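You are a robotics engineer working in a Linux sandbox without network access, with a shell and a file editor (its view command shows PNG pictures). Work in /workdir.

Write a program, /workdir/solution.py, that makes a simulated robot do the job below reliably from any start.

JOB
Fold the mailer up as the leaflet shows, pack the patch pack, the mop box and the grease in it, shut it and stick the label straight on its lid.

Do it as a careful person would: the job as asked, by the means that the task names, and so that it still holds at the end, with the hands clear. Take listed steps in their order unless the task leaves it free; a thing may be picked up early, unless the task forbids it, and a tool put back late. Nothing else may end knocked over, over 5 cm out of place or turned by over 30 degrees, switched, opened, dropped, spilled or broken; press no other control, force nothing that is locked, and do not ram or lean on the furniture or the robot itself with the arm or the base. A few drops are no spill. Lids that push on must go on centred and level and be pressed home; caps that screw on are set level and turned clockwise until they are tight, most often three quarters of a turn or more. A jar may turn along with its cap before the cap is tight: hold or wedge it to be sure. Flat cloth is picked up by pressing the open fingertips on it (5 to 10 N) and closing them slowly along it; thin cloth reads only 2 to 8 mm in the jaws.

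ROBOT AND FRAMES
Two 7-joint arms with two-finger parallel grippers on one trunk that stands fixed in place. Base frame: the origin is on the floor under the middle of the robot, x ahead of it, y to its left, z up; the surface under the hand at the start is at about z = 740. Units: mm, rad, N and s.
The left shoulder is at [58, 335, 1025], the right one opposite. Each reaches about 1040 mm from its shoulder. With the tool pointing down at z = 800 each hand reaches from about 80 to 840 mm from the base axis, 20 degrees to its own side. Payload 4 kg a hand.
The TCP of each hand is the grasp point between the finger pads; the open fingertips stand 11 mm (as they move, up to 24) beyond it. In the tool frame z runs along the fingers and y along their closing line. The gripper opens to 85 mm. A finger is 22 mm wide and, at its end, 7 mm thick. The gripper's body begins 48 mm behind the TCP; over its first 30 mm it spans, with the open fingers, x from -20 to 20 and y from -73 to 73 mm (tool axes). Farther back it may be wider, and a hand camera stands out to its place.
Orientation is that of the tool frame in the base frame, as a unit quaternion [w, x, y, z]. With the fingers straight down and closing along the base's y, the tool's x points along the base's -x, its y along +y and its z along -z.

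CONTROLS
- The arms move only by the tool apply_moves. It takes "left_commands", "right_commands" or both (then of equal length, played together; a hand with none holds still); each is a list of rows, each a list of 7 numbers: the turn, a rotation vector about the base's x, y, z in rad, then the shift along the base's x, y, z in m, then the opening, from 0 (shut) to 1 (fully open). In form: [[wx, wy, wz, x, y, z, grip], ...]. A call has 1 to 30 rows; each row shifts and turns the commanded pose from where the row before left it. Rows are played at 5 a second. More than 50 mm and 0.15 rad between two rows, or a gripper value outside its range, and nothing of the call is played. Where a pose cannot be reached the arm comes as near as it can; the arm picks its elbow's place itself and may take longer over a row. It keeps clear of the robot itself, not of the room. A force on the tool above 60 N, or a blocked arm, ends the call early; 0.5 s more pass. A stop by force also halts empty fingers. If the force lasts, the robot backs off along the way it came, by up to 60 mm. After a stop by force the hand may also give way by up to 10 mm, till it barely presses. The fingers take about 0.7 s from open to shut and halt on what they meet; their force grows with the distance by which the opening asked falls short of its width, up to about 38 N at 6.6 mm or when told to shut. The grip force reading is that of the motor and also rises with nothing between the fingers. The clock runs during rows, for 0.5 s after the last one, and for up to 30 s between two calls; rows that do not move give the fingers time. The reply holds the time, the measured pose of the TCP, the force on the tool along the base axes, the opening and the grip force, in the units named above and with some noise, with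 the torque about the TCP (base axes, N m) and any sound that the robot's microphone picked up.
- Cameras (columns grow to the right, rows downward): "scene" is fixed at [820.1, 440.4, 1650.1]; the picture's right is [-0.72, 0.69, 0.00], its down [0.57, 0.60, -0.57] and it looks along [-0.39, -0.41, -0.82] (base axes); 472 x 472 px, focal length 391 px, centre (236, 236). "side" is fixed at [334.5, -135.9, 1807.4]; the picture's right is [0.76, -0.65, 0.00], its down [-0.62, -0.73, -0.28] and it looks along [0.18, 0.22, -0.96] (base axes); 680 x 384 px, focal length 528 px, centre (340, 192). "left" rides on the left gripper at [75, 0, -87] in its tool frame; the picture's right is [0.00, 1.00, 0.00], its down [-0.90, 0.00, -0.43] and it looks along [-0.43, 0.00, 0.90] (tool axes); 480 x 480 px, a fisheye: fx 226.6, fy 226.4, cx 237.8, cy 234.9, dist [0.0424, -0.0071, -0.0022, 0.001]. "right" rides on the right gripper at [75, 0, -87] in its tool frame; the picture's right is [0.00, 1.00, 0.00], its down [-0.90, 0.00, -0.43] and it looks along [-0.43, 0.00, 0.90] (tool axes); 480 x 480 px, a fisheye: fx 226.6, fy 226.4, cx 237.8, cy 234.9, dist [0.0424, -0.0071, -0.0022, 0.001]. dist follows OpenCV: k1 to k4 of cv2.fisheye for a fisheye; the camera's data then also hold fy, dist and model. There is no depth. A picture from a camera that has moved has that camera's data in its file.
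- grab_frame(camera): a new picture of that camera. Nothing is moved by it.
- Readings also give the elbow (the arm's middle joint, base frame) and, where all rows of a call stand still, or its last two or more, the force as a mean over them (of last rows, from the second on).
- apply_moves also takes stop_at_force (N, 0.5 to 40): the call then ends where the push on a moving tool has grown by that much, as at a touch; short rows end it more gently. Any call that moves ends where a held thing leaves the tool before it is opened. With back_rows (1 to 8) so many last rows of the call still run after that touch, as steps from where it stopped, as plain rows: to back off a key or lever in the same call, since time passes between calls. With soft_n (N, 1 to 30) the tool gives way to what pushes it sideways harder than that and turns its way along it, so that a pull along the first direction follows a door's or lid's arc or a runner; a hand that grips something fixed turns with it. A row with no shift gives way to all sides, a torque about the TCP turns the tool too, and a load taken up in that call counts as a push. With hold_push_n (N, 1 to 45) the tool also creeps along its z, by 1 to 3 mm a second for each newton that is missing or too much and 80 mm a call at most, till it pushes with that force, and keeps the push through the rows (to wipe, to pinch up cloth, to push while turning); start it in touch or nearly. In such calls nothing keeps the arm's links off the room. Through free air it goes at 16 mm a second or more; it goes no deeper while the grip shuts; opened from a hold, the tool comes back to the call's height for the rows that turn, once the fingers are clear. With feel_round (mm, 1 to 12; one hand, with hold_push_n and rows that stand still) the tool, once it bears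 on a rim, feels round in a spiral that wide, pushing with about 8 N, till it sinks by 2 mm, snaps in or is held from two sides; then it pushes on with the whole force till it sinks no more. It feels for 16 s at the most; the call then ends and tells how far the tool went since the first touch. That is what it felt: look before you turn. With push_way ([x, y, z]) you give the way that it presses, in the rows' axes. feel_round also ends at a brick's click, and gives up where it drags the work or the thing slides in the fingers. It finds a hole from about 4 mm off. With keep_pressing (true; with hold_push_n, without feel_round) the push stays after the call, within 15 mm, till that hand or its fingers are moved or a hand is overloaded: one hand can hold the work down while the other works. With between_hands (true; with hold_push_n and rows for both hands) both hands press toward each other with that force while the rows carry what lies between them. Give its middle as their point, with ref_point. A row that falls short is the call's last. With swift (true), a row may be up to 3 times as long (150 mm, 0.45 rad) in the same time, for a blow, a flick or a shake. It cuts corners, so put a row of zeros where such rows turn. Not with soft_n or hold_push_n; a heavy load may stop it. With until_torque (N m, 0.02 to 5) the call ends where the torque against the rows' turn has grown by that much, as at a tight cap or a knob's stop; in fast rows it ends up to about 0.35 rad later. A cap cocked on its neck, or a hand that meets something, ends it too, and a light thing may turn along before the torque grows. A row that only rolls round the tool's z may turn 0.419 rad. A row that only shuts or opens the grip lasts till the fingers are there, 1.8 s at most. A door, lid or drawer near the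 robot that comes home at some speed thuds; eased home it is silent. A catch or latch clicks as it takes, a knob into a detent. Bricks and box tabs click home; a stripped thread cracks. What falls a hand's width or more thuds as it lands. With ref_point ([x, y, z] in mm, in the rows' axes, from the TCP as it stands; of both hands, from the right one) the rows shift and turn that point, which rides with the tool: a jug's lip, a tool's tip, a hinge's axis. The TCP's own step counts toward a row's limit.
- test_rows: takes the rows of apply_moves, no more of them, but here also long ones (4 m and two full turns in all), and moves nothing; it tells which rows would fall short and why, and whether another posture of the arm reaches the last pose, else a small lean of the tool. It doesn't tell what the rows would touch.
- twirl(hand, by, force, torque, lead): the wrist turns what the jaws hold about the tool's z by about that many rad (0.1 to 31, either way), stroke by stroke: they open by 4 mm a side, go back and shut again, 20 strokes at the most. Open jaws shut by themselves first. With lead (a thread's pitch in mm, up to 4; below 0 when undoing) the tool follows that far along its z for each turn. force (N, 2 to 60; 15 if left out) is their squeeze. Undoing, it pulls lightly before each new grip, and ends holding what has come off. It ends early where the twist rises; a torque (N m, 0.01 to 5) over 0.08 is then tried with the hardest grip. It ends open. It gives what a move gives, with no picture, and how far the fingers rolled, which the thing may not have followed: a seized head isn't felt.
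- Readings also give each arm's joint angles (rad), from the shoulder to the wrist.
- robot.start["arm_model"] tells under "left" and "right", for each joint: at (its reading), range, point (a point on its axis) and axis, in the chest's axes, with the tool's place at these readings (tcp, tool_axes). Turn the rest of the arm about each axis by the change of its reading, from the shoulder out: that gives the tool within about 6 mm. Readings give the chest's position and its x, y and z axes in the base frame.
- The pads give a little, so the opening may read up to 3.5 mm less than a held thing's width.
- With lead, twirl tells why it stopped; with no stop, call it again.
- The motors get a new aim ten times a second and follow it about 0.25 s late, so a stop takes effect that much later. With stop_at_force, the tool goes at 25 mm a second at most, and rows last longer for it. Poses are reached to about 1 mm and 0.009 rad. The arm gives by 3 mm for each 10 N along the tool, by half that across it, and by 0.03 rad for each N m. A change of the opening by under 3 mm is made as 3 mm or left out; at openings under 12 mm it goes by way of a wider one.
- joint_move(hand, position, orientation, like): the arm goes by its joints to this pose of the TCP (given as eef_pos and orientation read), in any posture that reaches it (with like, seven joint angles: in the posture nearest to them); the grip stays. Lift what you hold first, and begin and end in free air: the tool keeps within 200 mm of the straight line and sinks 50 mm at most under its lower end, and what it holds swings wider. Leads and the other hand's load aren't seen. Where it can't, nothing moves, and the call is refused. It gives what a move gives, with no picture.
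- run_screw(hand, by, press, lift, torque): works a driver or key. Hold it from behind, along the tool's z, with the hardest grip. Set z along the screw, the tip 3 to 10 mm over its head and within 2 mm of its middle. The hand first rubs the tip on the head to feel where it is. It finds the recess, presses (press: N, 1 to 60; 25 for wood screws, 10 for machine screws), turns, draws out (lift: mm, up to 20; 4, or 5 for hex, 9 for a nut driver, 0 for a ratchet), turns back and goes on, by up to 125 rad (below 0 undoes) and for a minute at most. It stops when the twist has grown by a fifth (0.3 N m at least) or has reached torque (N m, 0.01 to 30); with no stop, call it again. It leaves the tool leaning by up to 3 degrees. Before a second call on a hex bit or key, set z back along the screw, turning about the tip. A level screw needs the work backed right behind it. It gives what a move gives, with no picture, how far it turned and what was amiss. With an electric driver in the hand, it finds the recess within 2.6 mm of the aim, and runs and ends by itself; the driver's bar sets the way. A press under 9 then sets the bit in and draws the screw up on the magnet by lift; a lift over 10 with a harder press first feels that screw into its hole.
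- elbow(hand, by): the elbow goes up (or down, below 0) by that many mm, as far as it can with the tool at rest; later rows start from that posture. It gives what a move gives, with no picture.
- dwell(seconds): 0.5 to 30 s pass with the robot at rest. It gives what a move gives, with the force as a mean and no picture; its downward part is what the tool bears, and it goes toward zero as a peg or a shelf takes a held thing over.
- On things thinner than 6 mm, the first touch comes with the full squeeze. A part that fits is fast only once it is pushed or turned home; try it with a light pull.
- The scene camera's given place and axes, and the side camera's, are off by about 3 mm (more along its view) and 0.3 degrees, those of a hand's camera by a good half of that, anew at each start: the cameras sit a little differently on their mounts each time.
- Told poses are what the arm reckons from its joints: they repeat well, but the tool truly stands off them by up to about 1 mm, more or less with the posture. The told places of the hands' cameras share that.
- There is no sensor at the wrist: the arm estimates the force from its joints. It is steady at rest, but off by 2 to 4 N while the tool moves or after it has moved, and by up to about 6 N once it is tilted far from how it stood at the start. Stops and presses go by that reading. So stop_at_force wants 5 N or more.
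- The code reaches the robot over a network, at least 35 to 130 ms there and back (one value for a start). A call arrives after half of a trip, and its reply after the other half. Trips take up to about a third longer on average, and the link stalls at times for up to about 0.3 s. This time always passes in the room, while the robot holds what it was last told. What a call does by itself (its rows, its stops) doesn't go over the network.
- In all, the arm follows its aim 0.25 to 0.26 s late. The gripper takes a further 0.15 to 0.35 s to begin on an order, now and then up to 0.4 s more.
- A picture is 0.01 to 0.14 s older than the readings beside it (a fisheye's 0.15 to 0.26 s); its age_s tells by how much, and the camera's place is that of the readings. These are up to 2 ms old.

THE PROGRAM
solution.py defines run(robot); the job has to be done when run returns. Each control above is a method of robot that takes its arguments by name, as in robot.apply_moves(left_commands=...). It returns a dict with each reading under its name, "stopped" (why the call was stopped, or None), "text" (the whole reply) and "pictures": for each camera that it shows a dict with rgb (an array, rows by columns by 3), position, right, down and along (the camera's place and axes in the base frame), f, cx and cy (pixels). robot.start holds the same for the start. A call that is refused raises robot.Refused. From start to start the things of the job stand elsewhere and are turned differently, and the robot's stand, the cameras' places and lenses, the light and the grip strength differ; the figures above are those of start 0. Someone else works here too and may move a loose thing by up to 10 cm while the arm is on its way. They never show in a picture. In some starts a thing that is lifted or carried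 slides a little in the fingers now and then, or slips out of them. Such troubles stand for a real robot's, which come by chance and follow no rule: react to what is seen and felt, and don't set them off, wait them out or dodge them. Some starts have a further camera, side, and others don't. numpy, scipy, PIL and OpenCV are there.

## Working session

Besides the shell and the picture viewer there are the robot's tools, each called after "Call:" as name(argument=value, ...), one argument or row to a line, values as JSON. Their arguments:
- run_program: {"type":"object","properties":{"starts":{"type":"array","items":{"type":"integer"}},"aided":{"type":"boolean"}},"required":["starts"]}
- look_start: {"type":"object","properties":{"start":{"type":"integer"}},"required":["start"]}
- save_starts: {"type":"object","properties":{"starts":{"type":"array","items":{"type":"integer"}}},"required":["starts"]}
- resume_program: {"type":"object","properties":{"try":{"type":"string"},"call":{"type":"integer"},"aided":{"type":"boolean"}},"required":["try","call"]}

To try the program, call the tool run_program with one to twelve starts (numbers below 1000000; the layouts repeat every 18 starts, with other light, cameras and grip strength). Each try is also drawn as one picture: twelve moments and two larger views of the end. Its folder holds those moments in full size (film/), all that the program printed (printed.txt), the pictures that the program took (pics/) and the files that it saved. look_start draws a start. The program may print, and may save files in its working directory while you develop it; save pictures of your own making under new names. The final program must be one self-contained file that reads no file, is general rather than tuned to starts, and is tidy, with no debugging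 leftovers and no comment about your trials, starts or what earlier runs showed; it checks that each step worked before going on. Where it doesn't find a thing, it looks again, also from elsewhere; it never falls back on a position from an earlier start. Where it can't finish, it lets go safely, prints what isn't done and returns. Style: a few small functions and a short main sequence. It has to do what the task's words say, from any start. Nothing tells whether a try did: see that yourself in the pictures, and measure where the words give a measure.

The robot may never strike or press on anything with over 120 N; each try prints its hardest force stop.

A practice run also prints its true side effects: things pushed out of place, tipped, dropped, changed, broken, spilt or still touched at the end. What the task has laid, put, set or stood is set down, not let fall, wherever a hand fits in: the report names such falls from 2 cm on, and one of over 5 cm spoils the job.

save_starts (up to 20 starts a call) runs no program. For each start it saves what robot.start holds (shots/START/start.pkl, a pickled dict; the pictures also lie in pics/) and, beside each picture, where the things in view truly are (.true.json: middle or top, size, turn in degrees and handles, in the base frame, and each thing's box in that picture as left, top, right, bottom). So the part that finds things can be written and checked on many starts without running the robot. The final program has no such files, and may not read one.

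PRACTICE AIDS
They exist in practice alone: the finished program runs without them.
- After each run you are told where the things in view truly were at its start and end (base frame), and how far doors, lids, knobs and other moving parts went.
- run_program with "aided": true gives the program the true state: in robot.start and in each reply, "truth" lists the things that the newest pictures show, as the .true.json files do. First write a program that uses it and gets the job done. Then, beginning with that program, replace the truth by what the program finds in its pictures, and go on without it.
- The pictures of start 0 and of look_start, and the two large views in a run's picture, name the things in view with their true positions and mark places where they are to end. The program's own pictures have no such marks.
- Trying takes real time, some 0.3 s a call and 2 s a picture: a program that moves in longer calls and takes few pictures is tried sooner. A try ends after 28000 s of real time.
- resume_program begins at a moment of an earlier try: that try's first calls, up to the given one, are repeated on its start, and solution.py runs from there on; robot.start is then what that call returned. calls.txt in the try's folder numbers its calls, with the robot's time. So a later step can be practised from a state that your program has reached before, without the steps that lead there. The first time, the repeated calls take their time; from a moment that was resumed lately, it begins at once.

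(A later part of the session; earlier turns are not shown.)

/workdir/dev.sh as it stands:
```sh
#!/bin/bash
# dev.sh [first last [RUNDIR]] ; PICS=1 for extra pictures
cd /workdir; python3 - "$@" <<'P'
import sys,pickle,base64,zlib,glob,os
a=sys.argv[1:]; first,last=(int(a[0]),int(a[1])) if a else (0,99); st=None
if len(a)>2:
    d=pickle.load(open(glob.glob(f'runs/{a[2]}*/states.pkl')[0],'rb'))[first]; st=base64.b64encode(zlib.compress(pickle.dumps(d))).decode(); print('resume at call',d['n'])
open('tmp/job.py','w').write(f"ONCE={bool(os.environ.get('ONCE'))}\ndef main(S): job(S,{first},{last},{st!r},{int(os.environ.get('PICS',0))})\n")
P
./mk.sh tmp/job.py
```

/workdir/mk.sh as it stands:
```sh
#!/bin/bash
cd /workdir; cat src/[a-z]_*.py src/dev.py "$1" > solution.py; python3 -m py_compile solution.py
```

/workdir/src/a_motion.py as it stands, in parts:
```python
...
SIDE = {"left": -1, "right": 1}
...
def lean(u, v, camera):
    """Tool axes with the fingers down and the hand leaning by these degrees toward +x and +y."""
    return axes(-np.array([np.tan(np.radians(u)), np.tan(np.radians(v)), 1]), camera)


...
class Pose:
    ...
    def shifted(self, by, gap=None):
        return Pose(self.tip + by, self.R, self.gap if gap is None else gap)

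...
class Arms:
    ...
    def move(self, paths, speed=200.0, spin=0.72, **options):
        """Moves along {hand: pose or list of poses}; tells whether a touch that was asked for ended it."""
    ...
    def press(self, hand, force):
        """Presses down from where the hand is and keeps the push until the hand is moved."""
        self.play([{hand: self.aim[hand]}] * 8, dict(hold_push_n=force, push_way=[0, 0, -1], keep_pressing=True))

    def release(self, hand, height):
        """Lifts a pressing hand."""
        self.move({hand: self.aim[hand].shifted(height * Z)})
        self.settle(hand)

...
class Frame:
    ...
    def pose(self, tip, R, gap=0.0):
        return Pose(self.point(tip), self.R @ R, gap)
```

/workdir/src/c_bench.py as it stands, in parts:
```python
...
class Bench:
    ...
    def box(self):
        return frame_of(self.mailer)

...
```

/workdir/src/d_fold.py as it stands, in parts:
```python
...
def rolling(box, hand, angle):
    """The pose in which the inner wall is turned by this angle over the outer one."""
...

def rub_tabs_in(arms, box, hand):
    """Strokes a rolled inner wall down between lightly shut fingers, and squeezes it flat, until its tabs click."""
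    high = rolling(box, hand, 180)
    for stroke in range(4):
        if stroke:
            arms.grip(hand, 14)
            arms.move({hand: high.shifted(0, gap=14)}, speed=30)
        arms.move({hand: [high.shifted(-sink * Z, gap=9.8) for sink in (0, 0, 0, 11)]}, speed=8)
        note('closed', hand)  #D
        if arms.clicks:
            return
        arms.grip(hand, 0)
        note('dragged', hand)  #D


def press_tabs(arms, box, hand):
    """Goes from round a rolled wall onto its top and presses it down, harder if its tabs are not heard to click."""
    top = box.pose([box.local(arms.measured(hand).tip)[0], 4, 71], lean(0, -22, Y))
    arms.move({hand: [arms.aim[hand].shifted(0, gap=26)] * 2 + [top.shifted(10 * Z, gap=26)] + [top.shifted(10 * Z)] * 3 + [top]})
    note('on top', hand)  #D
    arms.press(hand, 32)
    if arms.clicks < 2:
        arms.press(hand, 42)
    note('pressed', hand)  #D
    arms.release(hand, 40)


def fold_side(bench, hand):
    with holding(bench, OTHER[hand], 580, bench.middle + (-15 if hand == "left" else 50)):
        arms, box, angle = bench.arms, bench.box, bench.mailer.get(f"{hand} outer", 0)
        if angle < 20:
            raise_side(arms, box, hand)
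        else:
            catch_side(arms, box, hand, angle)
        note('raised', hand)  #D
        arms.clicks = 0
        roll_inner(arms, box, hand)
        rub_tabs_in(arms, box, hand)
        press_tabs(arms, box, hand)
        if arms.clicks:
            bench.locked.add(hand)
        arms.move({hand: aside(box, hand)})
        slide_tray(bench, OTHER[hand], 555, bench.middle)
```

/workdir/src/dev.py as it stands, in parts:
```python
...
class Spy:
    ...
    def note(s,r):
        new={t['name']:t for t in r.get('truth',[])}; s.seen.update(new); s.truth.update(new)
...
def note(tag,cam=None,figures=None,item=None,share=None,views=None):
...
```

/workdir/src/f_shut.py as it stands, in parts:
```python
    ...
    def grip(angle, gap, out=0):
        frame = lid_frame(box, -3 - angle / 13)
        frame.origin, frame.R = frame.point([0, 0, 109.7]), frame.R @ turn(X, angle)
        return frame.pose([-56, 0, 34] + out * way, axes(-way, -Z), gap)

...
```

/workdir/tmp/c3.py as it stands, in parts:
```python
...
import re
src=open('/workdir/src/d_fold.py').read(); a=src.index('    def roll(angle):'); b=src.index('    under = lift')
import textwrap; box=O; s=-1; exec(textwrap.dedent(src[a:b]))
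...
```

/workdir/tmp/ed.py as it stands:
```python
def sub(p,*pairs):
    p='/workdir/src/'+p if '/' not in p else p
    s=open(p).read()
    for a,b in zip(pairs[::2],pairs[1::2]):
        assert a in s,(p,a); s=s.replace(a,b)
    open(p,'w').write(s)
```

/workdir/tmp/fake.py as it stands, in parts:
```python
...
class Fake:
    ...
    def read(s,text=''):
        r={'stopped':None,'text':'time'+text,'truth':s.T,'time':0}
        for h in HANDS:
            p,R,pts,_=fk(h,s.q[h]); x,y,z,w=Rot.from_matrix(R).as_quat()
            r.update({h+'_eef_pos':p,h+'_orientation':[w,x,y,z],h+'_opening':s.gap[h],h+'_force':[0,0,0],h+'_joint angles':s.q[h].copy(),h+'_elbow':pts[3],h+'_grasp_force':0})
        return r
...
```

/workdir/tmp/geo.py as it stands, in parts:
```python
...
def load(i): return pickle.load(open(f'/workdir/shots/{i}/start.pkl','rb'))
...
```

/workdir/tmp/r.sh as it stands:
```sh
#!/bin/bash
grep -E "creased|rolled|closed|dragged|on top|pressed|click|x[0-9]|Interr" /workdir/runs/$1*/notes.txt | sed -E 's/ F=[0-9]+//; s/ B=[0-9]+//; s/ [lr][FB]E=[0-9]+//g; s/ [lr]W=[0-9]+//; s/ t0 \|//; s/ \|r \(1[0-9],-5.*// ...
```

```bash
cd /workdir && python3 - <<'P'
s=open('src/d_fold.py').read()
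a=s.index('def rub_tabs_in'); b=s.index('def fold_side')
s=s[:a]+'''def press_tabs(arms, box, hand):
    """Squeezes a rolled wall flat, keeps it so with light fingers and presses its top down with the palm until its tabs click."""
    def astride(height, gap):
        return box.pose([SIDE[hand] * 95, 18, height], lean(0, -44, Y), gap)

    arms.move({hand: [rolling(box, hand, 180).shifted(0, gap=15), astride(23, 15)]}, speed=60)
    for gap, force in ((9.7, 30), (9.3, 38), (8.8, 44)):
        note('x0', hand)  #D
        arms.grip(hand, 0)
        note('x1', hand)  #D
        arms.grip(hand, gap)
        note('closed', hand)  #D
        arms.press(hand, force)
        note('pressed', hand)  #D
        arms.release(hand, 0)
        arms.grip(hand, 15)
        arms.move({hand: astride(23, 15)}, speed=60)
        if arms.clicks > 1:
            break
    arms.move({hand: [astride(23, 24)] * 3 + [astride(100, 24)]})
    note('x9', hand)  #D


'''+s[b:]
s=s.replace("        rub_tabs_in(arms, box, hand)\n","")
open('src/d_fold.py','w').write(s)
P
PICS=1 ONCE=1 ./dev.sh 5 6 055_start46
```

```text
resume at call 191
```

Call:
resume_program(
  try="055_start46",
  call=191,
  aided=true,
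)

```text
start 46: the program ran to its end; ended at 602 s after 83 calls; force stops 0; side effects: none; picture: runs/057_start46/film.png
truly, at the start (base frame, mm): mailer middle [463.0, -57.0, 741.0], turned -107.0 degrees; patch pack middle [542.0, 264.0, 749.0], turned -107.0 degrees; mailer inside top [467.0, -58.0, 743.0], turned -107.0 degrees; mop box middle [635.0, 199.0, 748.0], turned -121.0 degrees; grease middle [433.0, -342.0, 750.0], turned -15.0 degrees; label middle [543.0, -288.0, 816.0], turned -106.0 degrees; label feeder middle [594.0, -303.0, 777.0], turned -106.0 degrees; mailer right back ear middle [508.0, -196.0, 741.0], turned to 0.0 degrees (shut 90.0, open 0.0); mailer right outer wall middle [425.0, -179.0, 741.0], turned to -0.0 degrees (shut 90.0, open 0.0); mailer right wall top middle [416.0, -209.0, 741.0], turned to 0.0 degrees (shut 90.0, open 0.0); mailer left inner wall middle [520.0, 126.0, 741.0], turned to 0.0 degrees (shut 90.0, open 0.0); mailer right lid wing middle [594.0, -210.0, 741.0], turned to 0.0 degrees (shut 90.0, open 0.0); mailer right inner wall middle [407.0, -240.0, 741.0], turned to 0.0 degrees (shut 90.0, open 0.0); mailer left wall top middle [510.0, 96.0, 741.0], turned to 0.0 degrees (shut 90.0, open 0.0); mailer left outer wall middle [501.0, 65.0, 741.0], turned to -0.0 degrees (shut 90.0, open 0.0); mailer back wall middle [545.0, -82.0, 741.0], turned to -0.0 degrees (shut 90.0, open 0.0)
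truly, at the end (base frame, mm): mailer middle [554.0, 52.0, 741.0], turned -91.0 degrees; patch pack middle [633.0, 324.0, 749.0], turned 180.0 degrees; mailer inside top [558.0, 52.0, 743.0], turned -91.0 degrees; mop box middle [747.0, 320.0, 748.0], turned -180.0 degrees; grease middle [433.0, -342.0, 750.0], turned -15.0 degrees; label middle [543.0, -288.0, 816.0], turned -106.0 degrees; mailer right lid wing middle [610.0, -57.0, 855.0], turned to 0.1 degrees (shut 90.0, open 0.0); mailer right wall top middle [553.0, -44.0, 800.0], turned to 89.9 degrees (shut 90.0, open 0.0); mailer right outer wall middle [553.0, -47.0, 771.0], turned to 89.5 degrees (shut 90.0, open 0.0); mailer left lid wing middle [609.0, 159.0, 855.0], turned to 9.9 degrees (shut 90.0, open 0.0); mailer right inner wall middle [553.0, -40.0, 771.0], turned to 89.4 degrees (shut 90.0, open 0.0); mailer right front ear middle [521.0, -43.0, 770.0], turned to 89.5 degrees (shut 90.0, open 0.0); mailer right back ear middle [585.0, -44.0, 769.0], turned to 89.5 degrees (shut 90.0, open 0.0); mailer left wall top middle [555.0, 147.0, 799.0], turned to 92.1 degrees (shut 90.0, open 0.0); mailer tuck flap middle [612.0, 51.0, 935.0], turned to 0.1 degrees (shut 90.0, open 0.0); mailer lid middle [612.0, 51.0, 854.0], turned to 0.1 degrees (shut 90.0, open 0.0)
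truly, parts that move: mailer right back ear turns from 90 (shut) to 0 (open) degrees: 0 at the start, 0 to 90 on the way, 89.5 at the end; mailer right outer wall turns from 90 (shut) to 0 (open) degrees: -0 at the start, -0 to 90.4 on the way, 89.5 at the end; mailer right wall top turns from 90 (shut) to 0 (open) degrees: 0 at the start, 0 to 99.7 on the way, 89.9 at the end; mailer left inner wall turns from 90 (shut) to 0 (open) degrees: 0 at the start, 0 to 110.6 on the way, 87.2 at the end; mailer right lid wing turns from 90 (shut) to 0 (open) degrees: 0 at the start, 0 to 0.1 on the way, 0.1 at the end; mailer right inner wall turns from 90 (shut) to 0 (open) degrees: 0 at the start, 0 to 107.5 on the way, 89.4 at the end; mailer left wall top turns from 90 (shut) to 0 (open) degrees: 0 at the start, 0 to 93.9 on the way, 92.1 at the end; mailer left outer wall turns from 90 (shut) to 0 (open) degrees: -0 at the start, -0 to 90.4 on the way, 89.5 at the end
ALL DONE
```

```bash
cd /workdir && tmp/r.sh 057
```

```text
[203] creased: M(3.9,3.0,0.9) -1 lO=90 lT=89 lI=29 |l (-92,-19,54) d(2,1,8) f(-1,-2,10) g17.1
[205] rolled: M(-0.1,3.0,0.9) 0 lO=89 lT=84 lI=82 |l (-90,-11,22) d(3,-1,2) f(3,-1,-1) g20.4
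[208] x0: M(-1.1,6.0,1.9) -1 lO=89 lT=72 lI=101 |l (-94,17,24) d(1,-1,1) f(1,-2,-2) g14.8
[210] x1: M(-0.1,6.0,1.9) -1 lO=90 lT=70 lI=111 |l (-95,18,24) d(-0,0,1) f(-1,-2,-1) g9.5
[212] closed: M(-0.1,5.0,1.9) -1 lO=90 lT=69 lI=109 |l (-95,19,23) d(0,1,-0) f(-1,1,-5) g10.9
[214] pressed: M(-0.1,5.0,1.9) -1 lO=90 lT=70 lI=108 |l (-95,19,18) d(0,1,-5) f(-6,-8,30) g10.9
[219] x0: M(-0.1,5.0,0.9) -1 lO=90 lT=70 lI=108 |l (-95,20,18) d(0,2,-5) f(-4,-2,20) g14.3
[221] x1: M(-0.1,5.0,1.9) -1 lO=90 lT=73 lI=107 |l (-95,19,17) d(0,1,-6) f(-4,-1,20) g9.5
   [222] heard: click, click
[223] closed: M(-0.1,5.0,1.9) -1 lO=90 lT=88 lI=92 |l (-95,19,16) d(0,1,-7) f(-2,-0,16) g9.5
[225] pressed: M(0.9,5.0,1.9) -1 lO=90 lT=94 lI=87 |l (-94,19,15) d(1,1,-8) f(-6,-8,37) g10.1
[231] x9: M(-0.1,5.0,3.9) -1 t3 | lO=90 lT=92 lI=87 |l (-96,14,77) d(-1,-4,-23) f(-0,1,-3) g23.5
[251] creased: M(-0.1,3.0,0.9) 1 lO=90 lT=92 lI=87 rO=90 rT=100 rI=9 |r (94,-19,55) d(-0,1,9) f(2,-4,16) g16.8
[253] rolled: M(0.9,4.0,2.9) 1 t1 | lO=90 lT=92 lI=87 rO=89 rT=81 rI=86 |r (91,-12,19) d(-2,-2,-1) f(0,-2,-3) g20.4
[256] x0: M(-0.1,7.0,0.9) 2 lO=90 lT=92 lI=87 rO=89 rT=72 rI=100 |r (93,16,24) d(-2,-2,1) f(0,-6,4) g15.7
[258] x1: M(-1.1,7.0,1.9) 2 lO=90 lT=92 lI=87 rO=90 rT=73 rI=108 |r (93,17,24) d(-2,-1,1) f(1,-4,4) g9.5
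[260] closed: M(-0.1,5.0,1.9) 1 lO=90 lT=92 lI=87 rO=90 rT=79 rI=101 |r (95,18,23) d(-0,-0,-0) f(3,-0,0) g10.1
   [261] heard: click, click
[262] pressed: M(-0.1,5.0,1.9) 2 lO=90 lT=92 lI=87 rO=90 rT=91 rI=89 |r (94,18,16) d(-1,0,-7) f(6,-7,30) g10.1
[268] x9: M(0.9,5.0,3.9) 1 t2 | lT=92 lI=87 rO=90 rT=90 rI=89 |r (96,18,83) d(1,-0,-17) f(-0,-1,0) g23.5
```

```bash
cd /workdir && python3 - <<'P'
import pickle,glob
L=pickle.load(open('runs/057_start46/log.pkl','rb'))
for n,name,r in L:
    if 208<=n<=226 and name!='grab_frame': print(n,name[:5],r['left_opening'],r['left_grasp_force'],end=' | ')
print()
for d in sorted(glob.glob('runs/05[1-7]*/')):
    L={n:r for n,name,r in pickle.load(open(d+'log.pkl','rb')) if name!='grab_frame'}; h=None; o=[]
    for l in open(d+'notes.txt'):
        if l.startswith('=== 5'): h='left'
        if l.startswith('=== 6'): h='right'
        if 'closed' in l: r=L[int(l[1:l.index(']')])]; o.append(f"{r[h+'_opening']}:{r[h+'_grasp_force']}")
    if o: print(d[5:-1],max(r.get('left_grasp_force',0) for r in L.values()),' '.join(o[:8]))
P
```

```text
208 dwell 14.8 2.1 | 209 apply 9.5 22.8 | 210 dwell 9.5 23.0 | 211 apply 10.4 0.5 | 212 dwell 10.9 1.2 | 213 apply 10.9 4.0 | 214 dwell 10.9 4.2 | 215 apply 10.9 4.3 | 216 apply 14.3 0.1 | 217 dwell 14.3 0.1 | 218 apply 14.3 0.1 | 219 dwell 14.3 0.0 | 220 apply 9.5 25.0 | 221 dwell 9.5 25.4 | 222 apply 9.5 2.7 | 223 dwell 9.5 2.8 | 224 apply 10.1 3.5 | 225 dwell 10.1 3.4 | 226 apply 10.1 3.5 | 
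051_start36 36.1 10.8:5.5 9.6:1.1 10.4:1.3
051_start38 40.0 10.5:1.7 11.5:8.3
051_start40 28.6 12.3:6.2 10.4:1.6 10.1:1.8
051_start41 21.0 10.4:0.3 10.4:1.0 10.0:2.2
052_start36 36.2 11.2:4.2
054_start36 34.0 11.2:5.3 10.4:1.2 10.4:0.5 13.2:9.3 9.6:2.0
055_start42 33.9 10.0:0.3 9.6:0.6
055_start43 23.4 13.6:10.4 10.4:0.7 10.4:0.3 10.4:0.6 13.1:9.5 9.6:1.5
055_start44 23.3 10.0:1.2 9.7:1.5 15.9:13.3 10.0:2.4
055_start45 24.1 15.2:13.5 10.0:2.1 13.7:8.6 10.4:0.6
055_start46 25.3 9.2:7.3 10.1:0.9 9.5:0.7 9.5:1.6 9.2:1.2 9.5:0.5 9.2:1.2 9.2:0.4
055_start47 30.4 9.1:0.8 10.3:0.5 10.3:0.6 10.3:0.5 13.3:11.2 10.3:0.2
057_start46 25.4 10.9:1.2 9.5:2.8 10.1:2.2
```

```bash
cd /workdir && python3 - <<'P'
s=open('src/d_fold.py').read()
a=s.index('    for gap, force in ((9.7'); b=s.index('def fold_side')
s=s[:a]+'''    for preload in (18, 8, 26, 8):
        arms.grip(hand, 0)
        note('x1', hand)  #D
        arms.grip(hand, 8)
        note('closed', hand)  #D
        arms.press(hand, 32)
        note('pressed', hand)  #D
        if arms.clicks > 1:
            break
        arms.press(hand, preload)
    arms.grip(hand, 24)
    arms.release(hand, 95)
    note('x9', hand)  #D


'''+s[b:]
open('src/d_fold.py','w').write(s)
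P
PICS=1 ONCE=1 ./dev.sh 5 6 055_start46; sed -n '/=== 0/,/=== 1/p' runs/055_start46/notes.txt | cut -c1-220
```

```text
resume at call 191
=== 0 lay the blank ready from call 13 t=33
[19] over 110: q0.99 patch pack (542,268) -107 true(3.4,1.0,8.9) 0 t0 |l (-321,-20,115) d(-0,0,1) f(1,0,1) g74.5
[22] over 26: q1.00 patch pack (542,268) -107 true(3.8,1.0,8.9) -0 t0 |l (-323,-21,30) d(-0,-0,-0) f(-0,1,-1) g74.5
[38] arranged?: (463,-57) -107.1  || M(0.4,0.0,1.9) 0 t0 | 
[44] over 110: q0.99 mop box (635,202) -121 true(2.6,1.2,7.9) 0 t0 |l (-286,86,115) d(0,-0,1) f(0,1,-1) g64.1
[47] over 26: q1.00 mop box (635,202) -122 true(2.9,1.4,7.9) 1 t0 |l (-288,86,31) d(-0,-1,1) f(1,1,-0) g64.1
   [54] stopped in row 11 (left hand): the held thing left the tool; the commanded pose is now the measured one
Interrupted: stopped in row 11 (left hand): the held thing left the tool; the commanded pose is now the measured one
   [55] stopped in row 6 (left hand): touch
[63] arranged?: (463,-57) -107.1  || M(0.3,-0.1,1.9) 0 t0 | 
[69] over 110: q0.97 mop box (701,206) 22 true(1.8,-1.0,7.9) 0 t0 |l (-329,161,114) d(0,-0,-0) f(1,-0,-0) g64.4
[72] over 26: q0.99 mop box (701,206) 22 true(1.9,-0.7,7.9) 0 t0 |l (-327,157,30) d(0,-1,0) f(0,1,-1) g64.4
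[88] arranged?: (464,-57) -107.0  || M(0.4,-0.6,1.9) 0 t0 | 
[90] in notches:  |l (-159,72,-0) d(-1,0,2) f(-0,1,2) g0.0 |r (159,-73,0) d(1,-2,2) f(3,-3,6) g0.0
[91] slid:  |l (-265,-41,-0) d(-0,-0,2) f(1,1,2) g0.0 |r (72,-85,0) d(-1,-1,2) f(-0,-5,7) g0.0
[97] arranged?: (431,52) -90.5  || M(1.0,-0.0,1.9) -0 t0 | 
=== 1 raise the front wall from call 97 t=214
```

Call:
resume_program(
  try="055_start46",
  call=191,
  aided=true,
)

```text
start 46: the program ran to its end; ended at 577 s after 67 calls; force stops 0; side effects: none; picture: runs/058_start46/film.png
truly, at the start (base frame, mm): mailer middle [463.0, -57.0, 741.0], turned -107.0 degrees; patch pack middle [542.0, 264.0, 749.0], turned -107.0 degrees; mailer inside top [467.0, -58.0, 743.0], turned -107.0 degrees; mop box middle [635.0, 199.0, 748.0], turned -121.0 degrees; grease middle [433.0, -342.0, 750.0], turned -15.0 degrees; label middle [543.0, -288.0, 816.0], turned -106.0 degrees; label feeder middle [594.0, -303.0, 777.0], turned -106.0 degrees; mailer right back ear middle [508.0, -196.0, 741.0], turned to 0.0 degrees (shut 90.0, open 0.0); mailer right outer wall middle [425.0, -179.0, 741.0], turned to -0.0 degrees (shut 90.0, open 0.0); mailer right wall top middle [416.0, -209.0, 741.0], turned to 0.0 degrees (shut 90.0, open 0.0); mailer left inner wall middle [520.0, 126.0, 741.0], turned to 0.0 degrees (shut 90.0, open 0.0); mailer right lid wing middle [594.0, -210.0, 741.0], turned to 0.0 degrees (shut 90.0, open 0.0); mailer right inner wall middle [407.0, -240.0, 741.0], turned to 0.0 degrees (shut 90.0, open 0.0); mailer left wall top middle [510.0, 96.0, 741.0], turned to 0.0 degrees (shut 90.0, open 0.0); mailer left outer wall middle [501.0, 65.0, 741.0], turned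 to -0.0 degrees (shut 90.0, open 0.0); mailer back wall middle [545.0, -82.0, 741.0], turned to -0.0 degrees (shut 90.0, open 0.0)
truly, at the end (base frame, mm): mailer middle [554.0, 53.0, 741.0], turned -90.0 degrees; patch pack middle [633.0, 324.0, 749.0], turned 180.0 degrees; mailer inside top [558.0, 53.0, 743.0], turned -90.0 degrees; mop box middle [747.0, 320.0, 748.0], turned -180.0 degrees; grease middle [433.0, -342.0, 750.0], turned -15.0 degrees; label middle [543.0, -288.0, 816.0], turned -106.0 degrees; mailer right lid wing middle [612.0, -55.0, 855.0], turned to 0.1 degrees (shut 90.0, open 0.0); mailer right wall top middle [554.0, -43.0, 799.0], turned to 90.6 degrees (shut 90.0, open 0.0); mailer left lid wing middle [608.0, 161.0, 855.0], turned to 10.0 degrees (shut 90.0, open 0.0); mailer right outer wall middle [554.0, -46.0, 771.0], turned to 89.5 degrees (shut 90.0, open 0.0); mailer right inner wall middle [554.0, -39.0, 771.0], turned to 88.7 degrees (shut 90.0, open 0.0); mailer right front ear middle [522.0, -43.0, 770.0], turned to 89.5 degrees (shut 90.0, open 0.0); mailer right back ear middle [586.0, -42.0, 769.0], turned to 89.5 degrees (shut 90.0, open 0.0); mailer tuck flap middle [612.0, 53.0, 935.0], turned to 0.1 degrees (shut 90.0, open 0.0); mailer left wall top middle [554.0, 148.0, 799.0], turned to 90.5 degrees (shut 90.0, open 0.0); mailer lid middle [612.0, 53.0, 854.0], turned to 0.4 degrees (shut 90.0, open 0.0)
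truly, parts that move: mailer right back ear turns from 90 (shut) to 0 (open) degrees: 0 at the start, 0 to 90 on the way, 89.5 at the end; mailer right outer wall turns from 90 (shut) to 0 (open) degrees: -0 at the start, -0 to 90.4 on the way, 89.5 at the end; mailer right wall top turns from 90 (shut) to 0 (open) degrees: 0 at the start, 0 to 91 on the way, 90.6 at the end; mailer left inner wall turns from 90 (shut) to 0 (open) degrees: 0 at the start, 0 to 110 on the way, 88.7 at the end; mailer right lid wing turns from 90 (shut) to 0 (open) degrees: 0 at the start, 0 to 0.1 on the way, 0.1 at the end; mailer right inner wall turns from 90 (shut) to 0 (open) degrees: 0 at the start, 0 to 110.5 on the way, 88.7 at the end; mailer left wall top turns from 90 (shut) to 0 (open) degrees: 0 at the start, 0 to 92.4 on the way, 90.5 at the end; mailer left outer wall turns from 90 (shut) to 0 (open) degrees: -0 at the start, -0 to 90.4 on the way, 89.5 at the end
ALL DONE
```

```bash
cd /workdir && tmp/r.sh 058
```

```text
[203] creased: M(1.9,2.0,0.9) -1 lO=88 lT=92 lI=28 |l (-94,-20,53) d(1,0,7) f(-1,-2,10) g17.1
[205] rolled: M(-0.1,2.0,0.9) 0 lO=89 lT=84 lI=83 |l (-91,-10,21) d(2,-0,1) f(1,0,-2) g20.7
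[209] x1: M(-0.1,4.0,1.9) -1 lO=90 lT=70 lI=110 |l (-95,18,24) d(-0,0,1) f(-3,-1,0) g9.5
[211] closed: M(-0.1,4.0,1.9) -1 lO=90 lT=75 lI=105 |l (-96,18,23) d(-1,0,-0) f(-4,0,-3) g9.5
   [212] heard: click, click
[213] pressed: M(0.9,4.0,2.9) -1 t1 | lO=90 lT=92 lI=89 |l (-95,18,16) d(0,0,0) f(-3,-0,-1) g9.5
[217] x9: M(-0.1,4.0,1.9) -1 lO=90 lT=91 lI=89 |l (-96,20,110) d(0,0,0) f(-1,1,-4) g24.4
[237] creased: M(-1.1,2.0,0.9) 1 lO=90 lT=91 lI=89 rO=87 rT=72 rI=74 |r (95,-20,50) d(1,0,3) f(2,-2,9) g18.8
[240] rolled: M(-0.1,2.0,2.9) 0 t1 | lO=90 lT=91 lI=89 rO=89 rT=76 rI=94 |r (91,-10,19) d(-1,-0,0) f(-3,-2,-1) g17.6
[244] x1: M(-0.1,2.0,1.9) 0 t1 | lO=90 lT=91 lI=89 rO=90 rT=70 rI=110 |r (95,18,23) d(0,-0,0) f(-0,-2,1) g9.2
[246] closed: M(-0.1,3.0,1.9) 0 t1 | lO=90 lT=91 lI=89 rO=90 rT=71 rI=109 |r (95,18,22) d(0,-0,-1) f(-1,-2,2) g9.2
   [247] heard: click, click
[248] pressed: M(-0.1,3.0,1.9) 0 lO=90 lT=91 lI=89 rO=90 rT=83 rI=97 |r (95,20,19) d(-0,2,-4) f(3,-11,32) g9.5
[252] x9: M(-0.1,2.0,2.9) 0 t2 | lT=91 lI=89 rO=90 rT=91 rI=89 |r (97,18,94) d(0,0,0) f(2,-1,-1) g23.5
```

```bash
cd /workdir && python3 - <<'P'
import sys; sys.path.insert(0,'tmp')
from ed import sub
sub('d_fold.py','''    arms.grip(hand, 24)
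    arms.release(hand, 95)
''','''    arms.grip(hand, 24)
    arms.press(hand, 25)
    arms.release(hand, 95)
''')
P
./dev.sh
```

```text
(no output)
```

Call:
run_program(
  starts=[48,49,50,51,52,53],
  aided=true,
)

```text
start 48: the program ran to its end; ended at 990 s after 478 calls; force stops 0; side effects: none; picture: runs/059_start48/film.png
truly, at the start (base frame, mm): mailer middle [453.0, -43.0, 741.0], turned 102.0 degrees; patch pack middle [402.0, 263.0, 749.0], turned -38.0 degrees; mailer inside top [449.0, -44.0, 743.0], turned 102.0 degrees; mop box middle [645.0, 224.0, 748.0], turned -95.0 degrees; grease middle [378.0, -279.0, 750.0], turned -131.0 degrees; label middle [647.0, -331.0, 816.0], turned -80.0 degrees; mailer right front ear middle [511.0, 91.0, 741.0], turned to -0.0 degrees (shut 90.0, open 0.0); mailer right wall top middle [421.0, 113.0, 741.0], turned to 0.0 degrees (shut 90.0, open 0.0); mailer right inner wall middle [414.0, 144.0, 741.0], turned to 0.0 degrees (shut 90.0, open 0.0); mailer right outer wall middle [427.0, 81.0, 741.0], turned to -0.0 degrees (shut 90.0, open 0.0); mailer left inner wall middle [492.0, -231.0, 741.0], turned to 0.0 degrees (shut 90.0, open 0.0); mailer left wall top middle [486.0, -200.0, 741.0], turned to 0.0 degrees (shut 90.0, open 0.0); mailer front wall middle [537.0, -26.0, 741.0], turned to 0.0 degrees (shut 90.0, open 0.0); mailer left outer wall middle [479.0, -168.0, 741.0], turned to -0.0 degrees (shut 90.0, open 0.0); mailer left back ear middle [395.0, -178.0, 741.0], turned to 0.0 degrees (shut 90.0, open 0.0); mailer right back ear middle [346.0, 57.0, 741.0], turned to 0.0 degrees (shut 90.0, open 0.0)
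truly, at the end (base frame, mm): mailer middle [546.0, 22.0, 741.0], turned -90.0 degrees; patch pack middle [546.0, 76.0, 752.0], turned -180.0 degrees; mailer inside top [550.0, 22.0, 743.0], turned -90.0 degrees; mop box middle [547.0, -34.0, 751.0], turned 0.0 degrees; grease middle [547.0, 18.0, 753.0], turned 0.0 degrees; label middle [543.0, -4.0, 799.0], turned -90.0 degrees; mailer left wall top middle [546.0, 117.0, 799.0], turned to 90.9 degrees (shut 90.0, open 0.0); mailer left front ear middle [514.0, 117.0, 769.0], turned to 89.5 degrees (shut 90.0, open 0.0); mailer left outer wall middle [546.0, 121.0, 771.0], turned to 89.5 degrees (shut 90.0, open 0.0); mailer left lid wing middle [546.0, 109.0, 776.0], turned to 90.2 degrees (shut 90.0, open 0.0); mailer right wall top middle [546.0, -73.0, 799.0], turned to 92.5 degrees (shut 90.0, open 0.0); mailer left inner wall middle [546.0, 114.0, 771.0], turned to 88.4 degrees (shut 90.0, open 0.0); mailer left back ear middle [577.0, 117.0, 769.0], turned to 89.5 degrees (shut 90.0, open 0.0); mailer right front ear middle [514.0, -73.0, 769.0], turned to 89.5 degrees (shut 90.0, open 0.0); mailer right outer wall middle [546.0, -76.0, 771.0], turned to 89.5 degrees (shut 90.0, open 0.0); mailer right lid wing middle [546.0, -65.0, 776.0], turned to 89.9 degrees (shut 90.0, open 0.0)
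truly, parts that move: mailer right front ear turns from 90 (shut) to 0 (open) degrees: -0 at the start, -1.6 to 153.3 on the way, 89.5 at the end; mailer right wall top turns from 90 (shut) to 0 (open) degrees: 0 at the start, -0.4 to 99.8 on the way, 92.5 at the end; mailer right inner wall turns from 90 (shut) to 0 (open) degrees: 0 at the start, 0 to 108.1 on the way, 86.7 at the end; mailer right outer wall turns from 90 (shut) to 0 (open) degrees: -0 at the start, -0 to 90.5 on the way, 89.5 at the end; mailer left inner wall turns from 90 (shut) to 0 (open) degrees: 0 at the start, 0 to 109.9 on the way, 88.4 at the end; mailer left wall top turns from 90 (shut) to 0 (open) degrees: 0 at the start, 0 to 92.9 on the way, 90.9 at the end; mailer front wall turns from 90 (shut) to 0 (open) degrees: 0 at the start, 0 to 135.1 on the way, 89.4 at the end; mailer left outer wall turns from 90 (shut) to 0 (open) degrees: -0 at the start, -0 to 90.5 on the way, 89.5 at the end
Interrupted: it found no way there; nothing moved
ALL DONE

start 49: the program ran to its end; ended at 963 s after 457 calls; force stops 0; side effects: none; picture: runs/059_start49/film.png
truly, at the start (base frame, mm): mailer middle [510.0, -127.0, 741.0], turned -18.0 degrees; patch pack middle [358.0, 309.0, 749.0], turned 92.0 degrees; mailer inside top [511.0, -123.0, 743.0], turned -18.0 degrees; mop box middle [587.0, 254.0, 748.0], turned -108.0 degrees; grease middle [381.0, -433.0, 750.0], turned -149.0 degrees; label middle [533.0, -400.0, 816.0], turned -90.0 degrees; label feeder middle [586.0, -400.0, 777.0], turned -90.0 degrees; mailer tuck flap middle [588.0, 110.0, 741.0], turned to -0.0 degrees (shut 90.0, open 0.0); mailer left lid wing middle [460.0, 69.0, 741.0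], turned to 0.0 degrees (shut 90.0, open 0.0); mailer lid middle [563.0, 34.0, 741.0], turned to -0.0 degrees (shut 90.0, open 0.0); mailer front wall middle [483.0, -208.0, 741.0], turned to 0.0 degrees (shut 90.0, open 0.0); mailer right front ear middle [598.0, -244.0, 741.0], turned to -0.0 degrees (shut 90.0, open 0.0); mailer back wall middle [537.0, -46.0, 741.0], turned to -0.0 degrees (shut 90.0, open 0.0); mailer left back ear middle [422.0, -10.0, 741.0], turned to 0.0 degrees (shut 90.0, open 0.0); mailer right lid wing middle [666.0, 1.0, 741.0], turned to 0.0 degrees (shut 90.0, open 0.0); mailer right outer wall middle [631.0, -167.0, 741.0], turned to -0.0 degrees (shut 90.0, open 0.0)
truly, at the end (base frame, mm): mailer middle [545.0, 2.0, 741.0], turned -90.0 degrees; patch pack middle [552.0, 54.0, 752.0], turned -5.0 degrees; mailer inside top [549.0, 2.0, 743.0], turned -90.0 degrees; mop box middle [548.0, -57.0, 751.0], turned 1.0 degrees; grease middle [549.0, -5.0, 753.0], turned 0.0 degrees; label middle [544.0, -24.0, 799.0], turned -90.0 degrees; mailer left wall top middle [545.0, 97.0, 799.0], turned to 91.8 degrees (shut 90.0, open 0.0); mailer right wall top middle [545.0, -93.0, 799.0], turned to 93.1 degrees (shut 90.0, open 0.0); mailer left front ear middle [513.0, 97.0, 769.0], turned to 89.5 degrees (shut 90.0, open 0.0); mailer left outer wall middle [545.0, 101.0, 771.0], turned to 89.5 degrees (shut 90.0, open 0.0); mailer right front ear middle [513.0, -93.0, 769.0], turned to 89.5 degrees (shut 90.0, open 0.0); mailer right outer wall middle [545.0, -96.0, 771.0], turned to 89.5 degrees (shut 90.0, open 0.0); mailer left lid wing middle [546.0, 89.0, 776.0], turned to 89.8 degrees (shut 90.0, open 0.0); mailer right lid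 wing middle [546.0, -85.0, 776.0], turned to 89.0 degrees (shut 90.0, open 0.0); mailer left inner wall middle [545.0, 93.0, 771.0], turned to 87.5 degrees (shut 90.0, open 0.0); mailer right inner wall middle [545.0, -89.0, 771.0], turned to 86.2 degrees (shut 90.0, open 0.0)
truly, parts that move: mailer tuck flap turns from 90 (shut) to 0 (open) degrees: -0 at the start, -0 to 124 on the way, 88 at the end; mailer left lid wing turns from 90 (shut) to 0 (open) degrees: 0 at the start, -12.8 to 158 on the way, 89.8 at the end; mailer lid turns from 90 (shut) to 0 (open) degrees: -0 at the start, -7.1 to 91.5 on the way, 91.5 at the end; mailer front wall turns from 90 (shut) to 0 (open) degrees: 0 at the start, 0 to 135.6 on the way, 89.3 at the end; mailer right front ear turns from 90 (shut) to 0 (open) degrees: -0 at the start, -2.2 to 154.3 on the way, 89.5 at the end; mailer back wall turns from 90 (shut) to 0 (open) degrees: -0 at the start, -0 to 148 on the way, 90.9 at the end; mailer left back ear turns from 90 (shut) to 0 (open) degrees: 0 at the start, -27.8 to 152.1 on the way, 89.5 at the end; mailer right lid wing turns from 90 (shut) to 0 (open) degrees: 0 at the start, 0 to 155 on the way, 89 at the end
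ALL DONE

start 50: the program ran to its end; ended at 771 s after 378 calls; force stops 0; side effects: none; picture: runs/059_start50/film.png
truly, at the start (base frame, mm): mailer middle [487.0, -108.0, 741.0], turned -93.0 degrees; patch pack middle [559.0, 220.0, 749.0], turned -3.0 degrees; mailer inside top [491.0, -108.0, 743.0], turned -93.0 degrees; mop box middle [706.0, 82.0, 748.0], turned -21.0 degrees; grease middle [472.0, -456.0, 750.0], turned -100.0 degrees; label middle [614.0, -341.0, 816.0], turned -93.0 degrees; mailer left inner wall middle [499.0, 84.0, 741.0], turned to 0.0 degrees (shut 90.0, open 0.0); mailer left wall top middle [497.0, 52.0, 741.0], turned to 0.0 degrees (shut 90.0, open 0.0); mailer right inner wall middle [476.0, -299.0, 741.0], turned to 0.0 degrees (shut 90.0, open 0.0); mailer left outer wall middle [495.0, 20.0, 741.0], turned to -0.0 degrees (shut 90.0, open 0.0); mailer right wall top middle [478.0, -267.0, 741.0], turned to 0.0 degrees (shut 90.0, open 0.0); mailer left back ear middle [578.0, 7.0, 741.0], turned to 0.0 degrees (shut 90.0, open 0.0); label feeder middle [667.0, -343.0, 777.0], turned -93.0 degrees; mailer right outer wall middle [480.0, -235.0, 741.0], turned to -0.0 degrees (shut 90.0, open 0.0); mailer left front ear middle [410.0, 17.0, 741.0], turned to -0.0 degrees (shut 90.0, open 0.0); mailer right back ear middle [564.0, -232.0, 741.0], turned to 0.0 degrees (shut 90.0, open 0.0)
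truly, at the end (base frame, mm): mailer middle [553.0, -1.0, 741.0], turned -90.0 degrees; patch pack middle [558.0, 51.0, 752.0], turned 178.0 degrees; mailer inside top [557.0, -1.0, 743.0], turned -90.0 degrees; mop box middle [580.0, 293.0, 748.0], turned -1.0 degrees; grease middle [472.0, -456.0, 750.0], turned -100.0 degrees; label middle [614.0, -341.0, 816.0], turned -93.0 degrees; mailer left lid wing middle [607.0, 106.0, 855.0], turned to 9.9 degrees (shut 90.0, open 0.0); mailer right lid wing middle [610.0, -110.0, 855.0], turned to 0.1 degrees (shut 90.0, open 0.0); mailer left wall top middle [553.0, 94.0, 799.0], turned to 91.5 degrees (shut 90.0, open 0.0); mailer right wall top middle [553.0, -97.0, 799.0], turned to 92.2 degrees (shut 90.0, open 0.0); pitted paddle middle [515.0, 375.0, 778.0], turned -90.0 degrees; mailer left front ear middle [521.0, 94.0, 770.0], turned to 89.5 degrees (shut 90.0, open 0.0); mailer left outer wall middle [553.0, 97.0, 771.0], turned to 89.5 degrees (shut 90.0, open 0.0); mailer tuck flap middle [611.0, -2.0, 935.0], turned to 0.1 degrees (shut 90.0, open 0.0); mailer left inner wall middle [553.0, 90.0, 771.0], turned to 87.8 degrees (shut 90.0, open 0.0); mailer right front ear middle [521.0, -96.0, 770.0], turned to 89.5 degrees (shut 90.0, open 0.0)
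truly, parts that move: mailer left inner wall turns from 90 (shut) to 0 (open) degrees: 0 at the start, 0 to 110.3 on the way, 87.8 at the end; mailer left wall top turns from 90 (shut) to 0 (open) degrees: 0 at the start, 0 to 92.9 on the way, 91.5 at the end; mailer right inner wall turns from 90 (shut) to 0 (open) degrees: 0 at the start, 0 to 109.3 on the way, 87.1 at the end; mailer left outer wall turns from 90 (shut) to 0 (open) degrees: -0 at the start, -0 to 90.5 on the way, 89.5 at the end; mailer right wall top turns from 90 (shut) to 0 (open) degrees: 0 at the start, -0.4 to 99.4 on the way, 92.2 at the end; mailer left back ear turns from 90 (shut) to 0 (open) degrees: 0 at the start, -25.7 to 148 on the way, 89.5 at the end; mailer right outer wall turns from 90 (shut) to 0 (open) degrees: -0 at the start, -0 to 90.5 on the way, 89.5 at the end; mailer left front ear turns from 90 (shut) to 0 (open) degrees: -0 at the start, -0.6 to 155 on the way, 89.5 at the end
Interrupted: the fingers do not pass the mop box
Interrupted: the fingers do not pass the mop box
Interrupted: the fingers do not pass the mop box
Interrupted: the fingers do not pass the mop box
Interrupted: the fingers do not pass the mop box
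FAILED 8 pack the mop box it was not seen to work

start 51: the program ran to its end; ended at 1091 s after 499 calls; force stops 0; side effects: none; picture: runs/059_start51/film.png
truly, at the start (base frame, mm): mailer middle [548.0, 103.0, 741.0], turned -103.0 degrees; patch pack middle [451.0, 332.0, 749.0], turned 78.0 degrees; mailer inside top [552.0, 102.0, 743.0], turned -103.0 degrees; mop box middle [721.0, 328.0, 748.0], turned -91.0 degrees; grease middle [584.0, -190.0, 750.0], turned 117.0 degrees; label middle [692.0, -289.0, 816.0], turned -112.0 degrees; mailer left inner wall middle [592.0, 289.0, 741.0], turned to 0.0 degrees (shut 90.0, open 0.0); mailer left wall top middle [585.0, 258.0, 741.0], turned to 0.0 degrees (shut 90.0, open 0.0); mailer right inner wall middle [504.0, -84.0, 741.0], turned to 0.0 degrees (shut 90.0, open 0.0); mailer left front ear middle [494.0, 239.0, 741.0], turned to -0.0 degrees (shut 90.0, open 0.0); mailer left outer wall middle [577.0, 227.0, 741.0], turned to -0.0 degrees (shut 90.0, open 0.0); mailer right wall top middle [511.0, -53.0, 741.0], turned to 0.0 degrees (shut 90.0, open 0.0); pitted paddle middle [515.0, 525.0, 778.0], turned -90.0 degrees; mailer right outer wall middle [519.0, -21.0, 741.0], turned to -0.0 degrees (shut 90.0, open 0.0); mailer right back ear middle [602.0, -33.0, 741.0], turned to 0.0 degrees (shut 90.0, open 0.0); mailer left back ear middle [657.0, 200.0, 741.0], turned to 0.0 degrees (shut 90.0, open 0.0)
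truly, at the end (base frame, mm): mailer middle [546.0, 53.0, 741.0], turned -90.0 degrees; patch pack middle [552.0, 106.0, 752.0], turned 178.0 degrees; mailer inside top [550.0, 53.0, 743.0], turned -90.0 degrees; mop box middle [552.0, -2.0, 751.0], turned 5.0 degrees; grease middle [549.0, 49.0, 753.0], turned 1.0 degrees; label middle [545.0, 27.0, 799.0], turned -88.0 degrees; mailer left wall top middle [546.0, 148.0, 800.0], turned to 89.8 degrees (shut 90.0, open 0.0); mailer left front ear middle [514.0, 148.0, 769.0], turned to 89.5 degrees (shut 90.0, open 0.0); mailer left lid wing middle [546.0, 140.0, 776.0], turned to 90.5 degrees (shut 90.0, open 0.0); mailer left outer wall middle [546.0, 152.0, 771.0], turned to 89.5 degrees (shut 90.0, open 0.0); mailer left inner wall middle [546.0, 144.0, 771.0], turned to 89.5 degrees (shut 90.0, open 0.0); mailer left back ear middle [577.0, 148.0, 769.0], turned to 89.5 degrees (shut 90.0, open 0.0); mailer lid middle [546.0, 53.0, 797.0], turned to 91.5 degrees (shut 90.0, open 0.0); mailer right wall top middle [546.0, -42.0, 799.0], turned to 92.4 degrees (shut 90.0, open 0.0); mailer front wall middle [489.0, 53.0, 770.0], turned to 89.4 degrees (shut 90.0, open 0.0); mailer tuck flap middle [492.0, 53.0, 769.0], turned to 88.0 degrees (shut 90.0, open 0.0)
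truly, parts that move: mailer left inner wall turns from 90 (shut) to 0 (open) degrees: 0 at the start, 0 to 110.7 on the way, 89.5 at the end; mailer left wall top turns from 90 (shut) to 0 (open) degrees: 0 at the start, 0 to 91.7 on the way, 89.8 at the end; mailer right inner wall turns from 90 (shut) to 0 (open) degrees: 0 at the start, 0 to 107.2 on the way, 86.9 at the end; mailer left front ear turns from 90 (shut) to 0 (open) degrees: -0 at the start, -2.4 to 153.7 on the way, 89.5 at the end; mailer left outer wall turns from 90 (shut) to 0 (open) degrees: -0 at the start, -0 to 90.4 on the way, 89.5 at the end; mailer right wall top turns from 90 (shut) to 0 (open) degrees: 0 at the start, -0.5 to 99.4 on the way, 92.4 at the end; mailer right outer wall turns from 90 (shut) to 0 (open) degrees: -0 at the start, -0 to 90.4 on the way, 89.5 at the end; mailer right back ear turns from 90 (shut) to 0 (open) degrees: 0 at the start, -26 to 150.3 on the way, 89.5 at the end
ALL DONE

start 52: the program ran to its end; ended at 913 s after 439 calls; force stops 0; side effects: none; picture: runs/059_start52/film.png
truly, at the start (base frame, mm): mailer middle [449.0, -16.0, 741.0], turned -90.0 degrees; patch pack middle [604.0, 179.0, 749.0], turned -58.0 degrees; mailer inside top [453.0, -16.0, 743.0], turned -90.0 degrees; mop box middle [664.0, 294.0, 748.0], turned -84.0 degrees; grease middle [527.0, -419.0, 750.0], turned 70.0 degrees; label middle [626.0, -377.0, 816.0], turned -70.0 degrees; mailer right inner wall middle [448.0, -208.0, 741.0], turned to 0.0 degrees (shut 90.0, open 0.0); mailer right wall top middle [448.0, -176.0, 741.0], turned to 0.0 degrees (shut 90.0, open 0.0); mailer left outer wall middle [450.0, 111.0, 741.0], turned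 to -0.0 degrees (shut 90.0, open 0.0); mailer left wall top middle [451.0, 144.0, 741.0], turned to 0.0 degrees (shut 90.0, open 0.0); mailer left inner wall middle [451.0, 175.0, 741.0], turned to 0.0 degrees (shut 90.0, open 0.0); mailer right outer wall middle [448.0, -144.0, 741.0], turned to -0.0 degrees (shut 90.0, open 0.0); mailer left front ear middle [366.0, 104.0, 741.0], turned to -0.0 degrees (shut 90.0, open 0.0); mailer left back ear middle [534.0, 103.0, 741.0], turned to 0.0 degrees (shut 90.0, open 0.0); mailer right back ear middle [532.0, -137.0, 741.0], turned to 0.0 degrees (shut 90.0, open 0.0); mailer right front ear middle [364.0, -135.0, 741.0], turned to -0.0 degrees (shut 90.0, open 0.0)
truly, at the end (base frame, mm): mailer middle [545.0, 2.0, 741.0], turned -90.0 degrees; patch pack middle [546.0, 53.0, 752.0], turned 179.0 degrees; mailer inside top [549.0, 2.0, 743.0], turned -90.0 degrees; mop box middle [546.0, -55.0, 751.0], turned -176.0 degrees; label middle [545.0, -23.0, 799.0], turned -91.0 degrees; mailer left wall top middle [545.0, 97.0, 800.0], turned to 87.9 degrees (shut 90.0, open 0.0); mailer right wall top middle [545.0, -94.0, 799.0], turned to 92.4 degrees (shut 90.0, open 0.0); mailer left front ear middle [513.0, 97.0, 769.0], turned to 89.5 degrees (shut 90.0, open 0.0); mailer left outer wall middle [545.0, 100.0, 771.0], turned to 89.5 degrees (shut 90.0, open 0.0); mailer right front ear middle [513.0, -93.0, 769.0], turned to 89.5 degrees (shut 90.0, open 0.0); mailer right outer wall middle [545.0, -97.0, 771.0], turned to 89.5 degrees (shut 90.0, open 0.0); mailer left lid wing middle [545.0, 88.0, 776.0], turned to 91.4 degrees (shut 90.0, open 0.0); mailer left inner wall middle [545.0, 93.0, 771.0], turned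 to 91.4 degrees (shut 90.0, open 0.0); mailer right lid wing middle [545.0, -85.0, 776.0], turned to 90.7 degrees (shut 90.0, open 0.0); mailer right inner wall middle [545.0, -90.0, 771.0], turned to 86.9 degrees (shut 90.0, open 0.0); mailer left back ear middle [576.0, 97.0, 769.0], turned to 89.5 degrees (shut 90.0, open 0.0)
truly, parts that move: mailer right inner wall turns from 90 (shut) to 0 (open) degrees: 0 at the start, 0 to 109.6 on the way, 86.9 at the end; mailer right wall top turns from 90 (shut) to 0 (open) degrees: 0 at the start, -0.4 to 99.6 on the way, 92.4 at the end; mailer left outer wall turns from 90 (shut) to 0 (open) degrees: -0 at the start, -0 to 90.5 on the way, 89.5 at the end; mailer left wall top turns from 90 (shut) to 0 (open) degrees: 0 at the start, 0 to 89.7 on the way, 87.9 at the end; mailer left inner wall turns from 90 (shut) to 0 (open) degrees: 0 at the start, 0 to 110.7 on the way, 91.4 at the end; mailer right outer wall turns from 90 (shut) to 0 (open) degrees: -0 at the start, -0 to 90.4 on the way, 89.5 at the end; mailer left front ear turns from 90 (shut) to 0 (open) degrees: -0 at the start, -1.1 to 153.9 on the way, 89.5 at the end; mailer left back ear turns from 90 (shut) to 0 (open) degrees: 0 at the start, -25.3 to 150.6 on the way, 89.5 at the end
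ALL DONE

start 53: the program ran to its end; ended at 968 s after 442 calls; force stops 0; side effects: none; picture: runs/059_start53/film.png
truly, at the start (base frame, mm): mailer middle [465.0, 83.0, 741.0], turned -123.0 degrees; patch pack middle [414.0, 268.0, 749.0], turned -155.0 degrees; mailer inside top [468.0, 81.0, 743.0], turned -123.0 degrees; mop box middle [544.0, 352.0, 748.0], turned 12.0 degrees; grease middle [427.0, -299.0, 750.0], turned 163.0 degrees; label middle [638.0, -273.0, 816.0], turned -81.0 degrees; mailer right lid wing middle [549.0, -100.0, 741.0], turned to 0.0 degrees (shut 90.0, open 0.0); label feeder middle [691.0, -265.0, 777.0], turned -81.0 degrees; mailer right back ear middle [471.0, -63.0, 741.0], turned to 0.0 degrees (shut 90.0, open 0.0); mailer right inner wall middle [361.0, -78.0, 741.0], turned to 0.0 degrees (shut 90.0, open 0.0); mailer right wall top middle [378.0, -51.0, 741.0], turned to 0.0 degrees (shut 90.0, open 0.0); mailer left front ear middle [459.0, 230.0, 741.0], turned to -0.0 degrees (shut 90.0, open 0.0); mailer right outer wall middle [396.0, -24.0, 741.0], turned to -0.0 degrees (shut 90.0, open 0.0); mailer left wall top middle [551.0, 218.0, 741.0], turned to 0.0 degrees (shut 90.0, open 0.0); mailer left outer wall middle [534.0, 191.0, 741.0], turned to -0.0 degrees (shut 90.0, open 0.0); mailer left inner wall middle [568.0, 245.0, 741.0], turned to 0.0 degrees (shut 90.0, open 0.0)
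truly, at the end (base frame, mm): mailer middle [545.0, 66.0, 741.0], turned -90.0 degrees; patch pack middle [551.0, 120.0, 752.0], turned 5.0 degrees; mailer inside top [549.0, 66.0, 743.0], turned -90.0 degrees; mop box middle [547.0, 9.0, 751.0], turned -179.0 degrees; label middle [546.0, 40.0, 799.0], turned -90.0 degrees; mailer left wall top middle [545.0, 161.0, 799.0], turned to 91.8 degrees (shut 90.0, open 0.0); mailer left front ear middle [514.0, 161.0, 769.0], turned to 89.5 degrees (shut 90.0, open 0.0); mailer left lid wing middle [546.0, 153.0, 776.0], turned to 90.1 degrees (shut 90.0, open 0.0); mailer left outer wall middle [545.0, 164.0, 771.0], turned to 89.5 degrees (shut 90.0, open 0.0); mailer left inner wall middle [545.0, 157.0, 771.0], turned to 87.5 degrees (shut 90.0, open 0.0); mailer left back ear middle [577.0, 161.0, 769.0], turned to 89.5 degrees (shut 90.0, open 0.0); mailer lid middle [546.0, 66.0, 797.0], turned to 91.3 degrees (shut 90.0, open 0.0); mailer front wall middle [489.0, 66.0, 770.0], turned to 89.3 degrees (shut 90.0, open 0.0); mailer tuck flap middle [492.0, 66.0, 769.0], turned to 88.3 degrees (shut 90.0, open 0.0); mailer right wall top middle [545.0, -29.0, 799.0], turned to 92.1 degrees (shut 90.0, open 0.0); label feeder middle [691.0, -265.0, 777.0], turned -81.0 degrees
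truly, parts that move: mailer right lid wing turns from 90 (shut) to 0 (open) degrees: 0 at the start, 0 to 162 on the way, 91.9 at the end; mailer right back ear turns from 90 (shut) to 0 (open) degrees: 0 at the start, -27.8 to 150.1 on the way, 89.5 at the end; mailer right inner wall turns from 90 (shut) to 0 (open) degrees: 0 at the start, 0 to 106.8 on the way, 87.2 at the end; mailer right wall top turns from 90 (shut) to 0 (open) degrees: 0 at the start, -0.4 to 98.6 on the way, 92.1 at the end; mailer left front ear turns from 90 (shut) to 0 (open) degrees: -0 at the start, -2.2 to 153.1 on the way, 89.5 at the end; mailer right outer wall turns from 90 (shut) to 0 (open) degrees: -0 at the start, -0 to 90.4 on the way, 89.5 at the end; mailer left wall top turns from 90 (shut) to 0 (open) degrees: 0 at the start, 0 to 96.6 on the way, 91.8 at the end; mailer left outer wall turns from 90 (shut) to 0 (open) degrees: -0 at the start, -0 to 90.5 on the way, 89.5 at the end
ALL DONE
```

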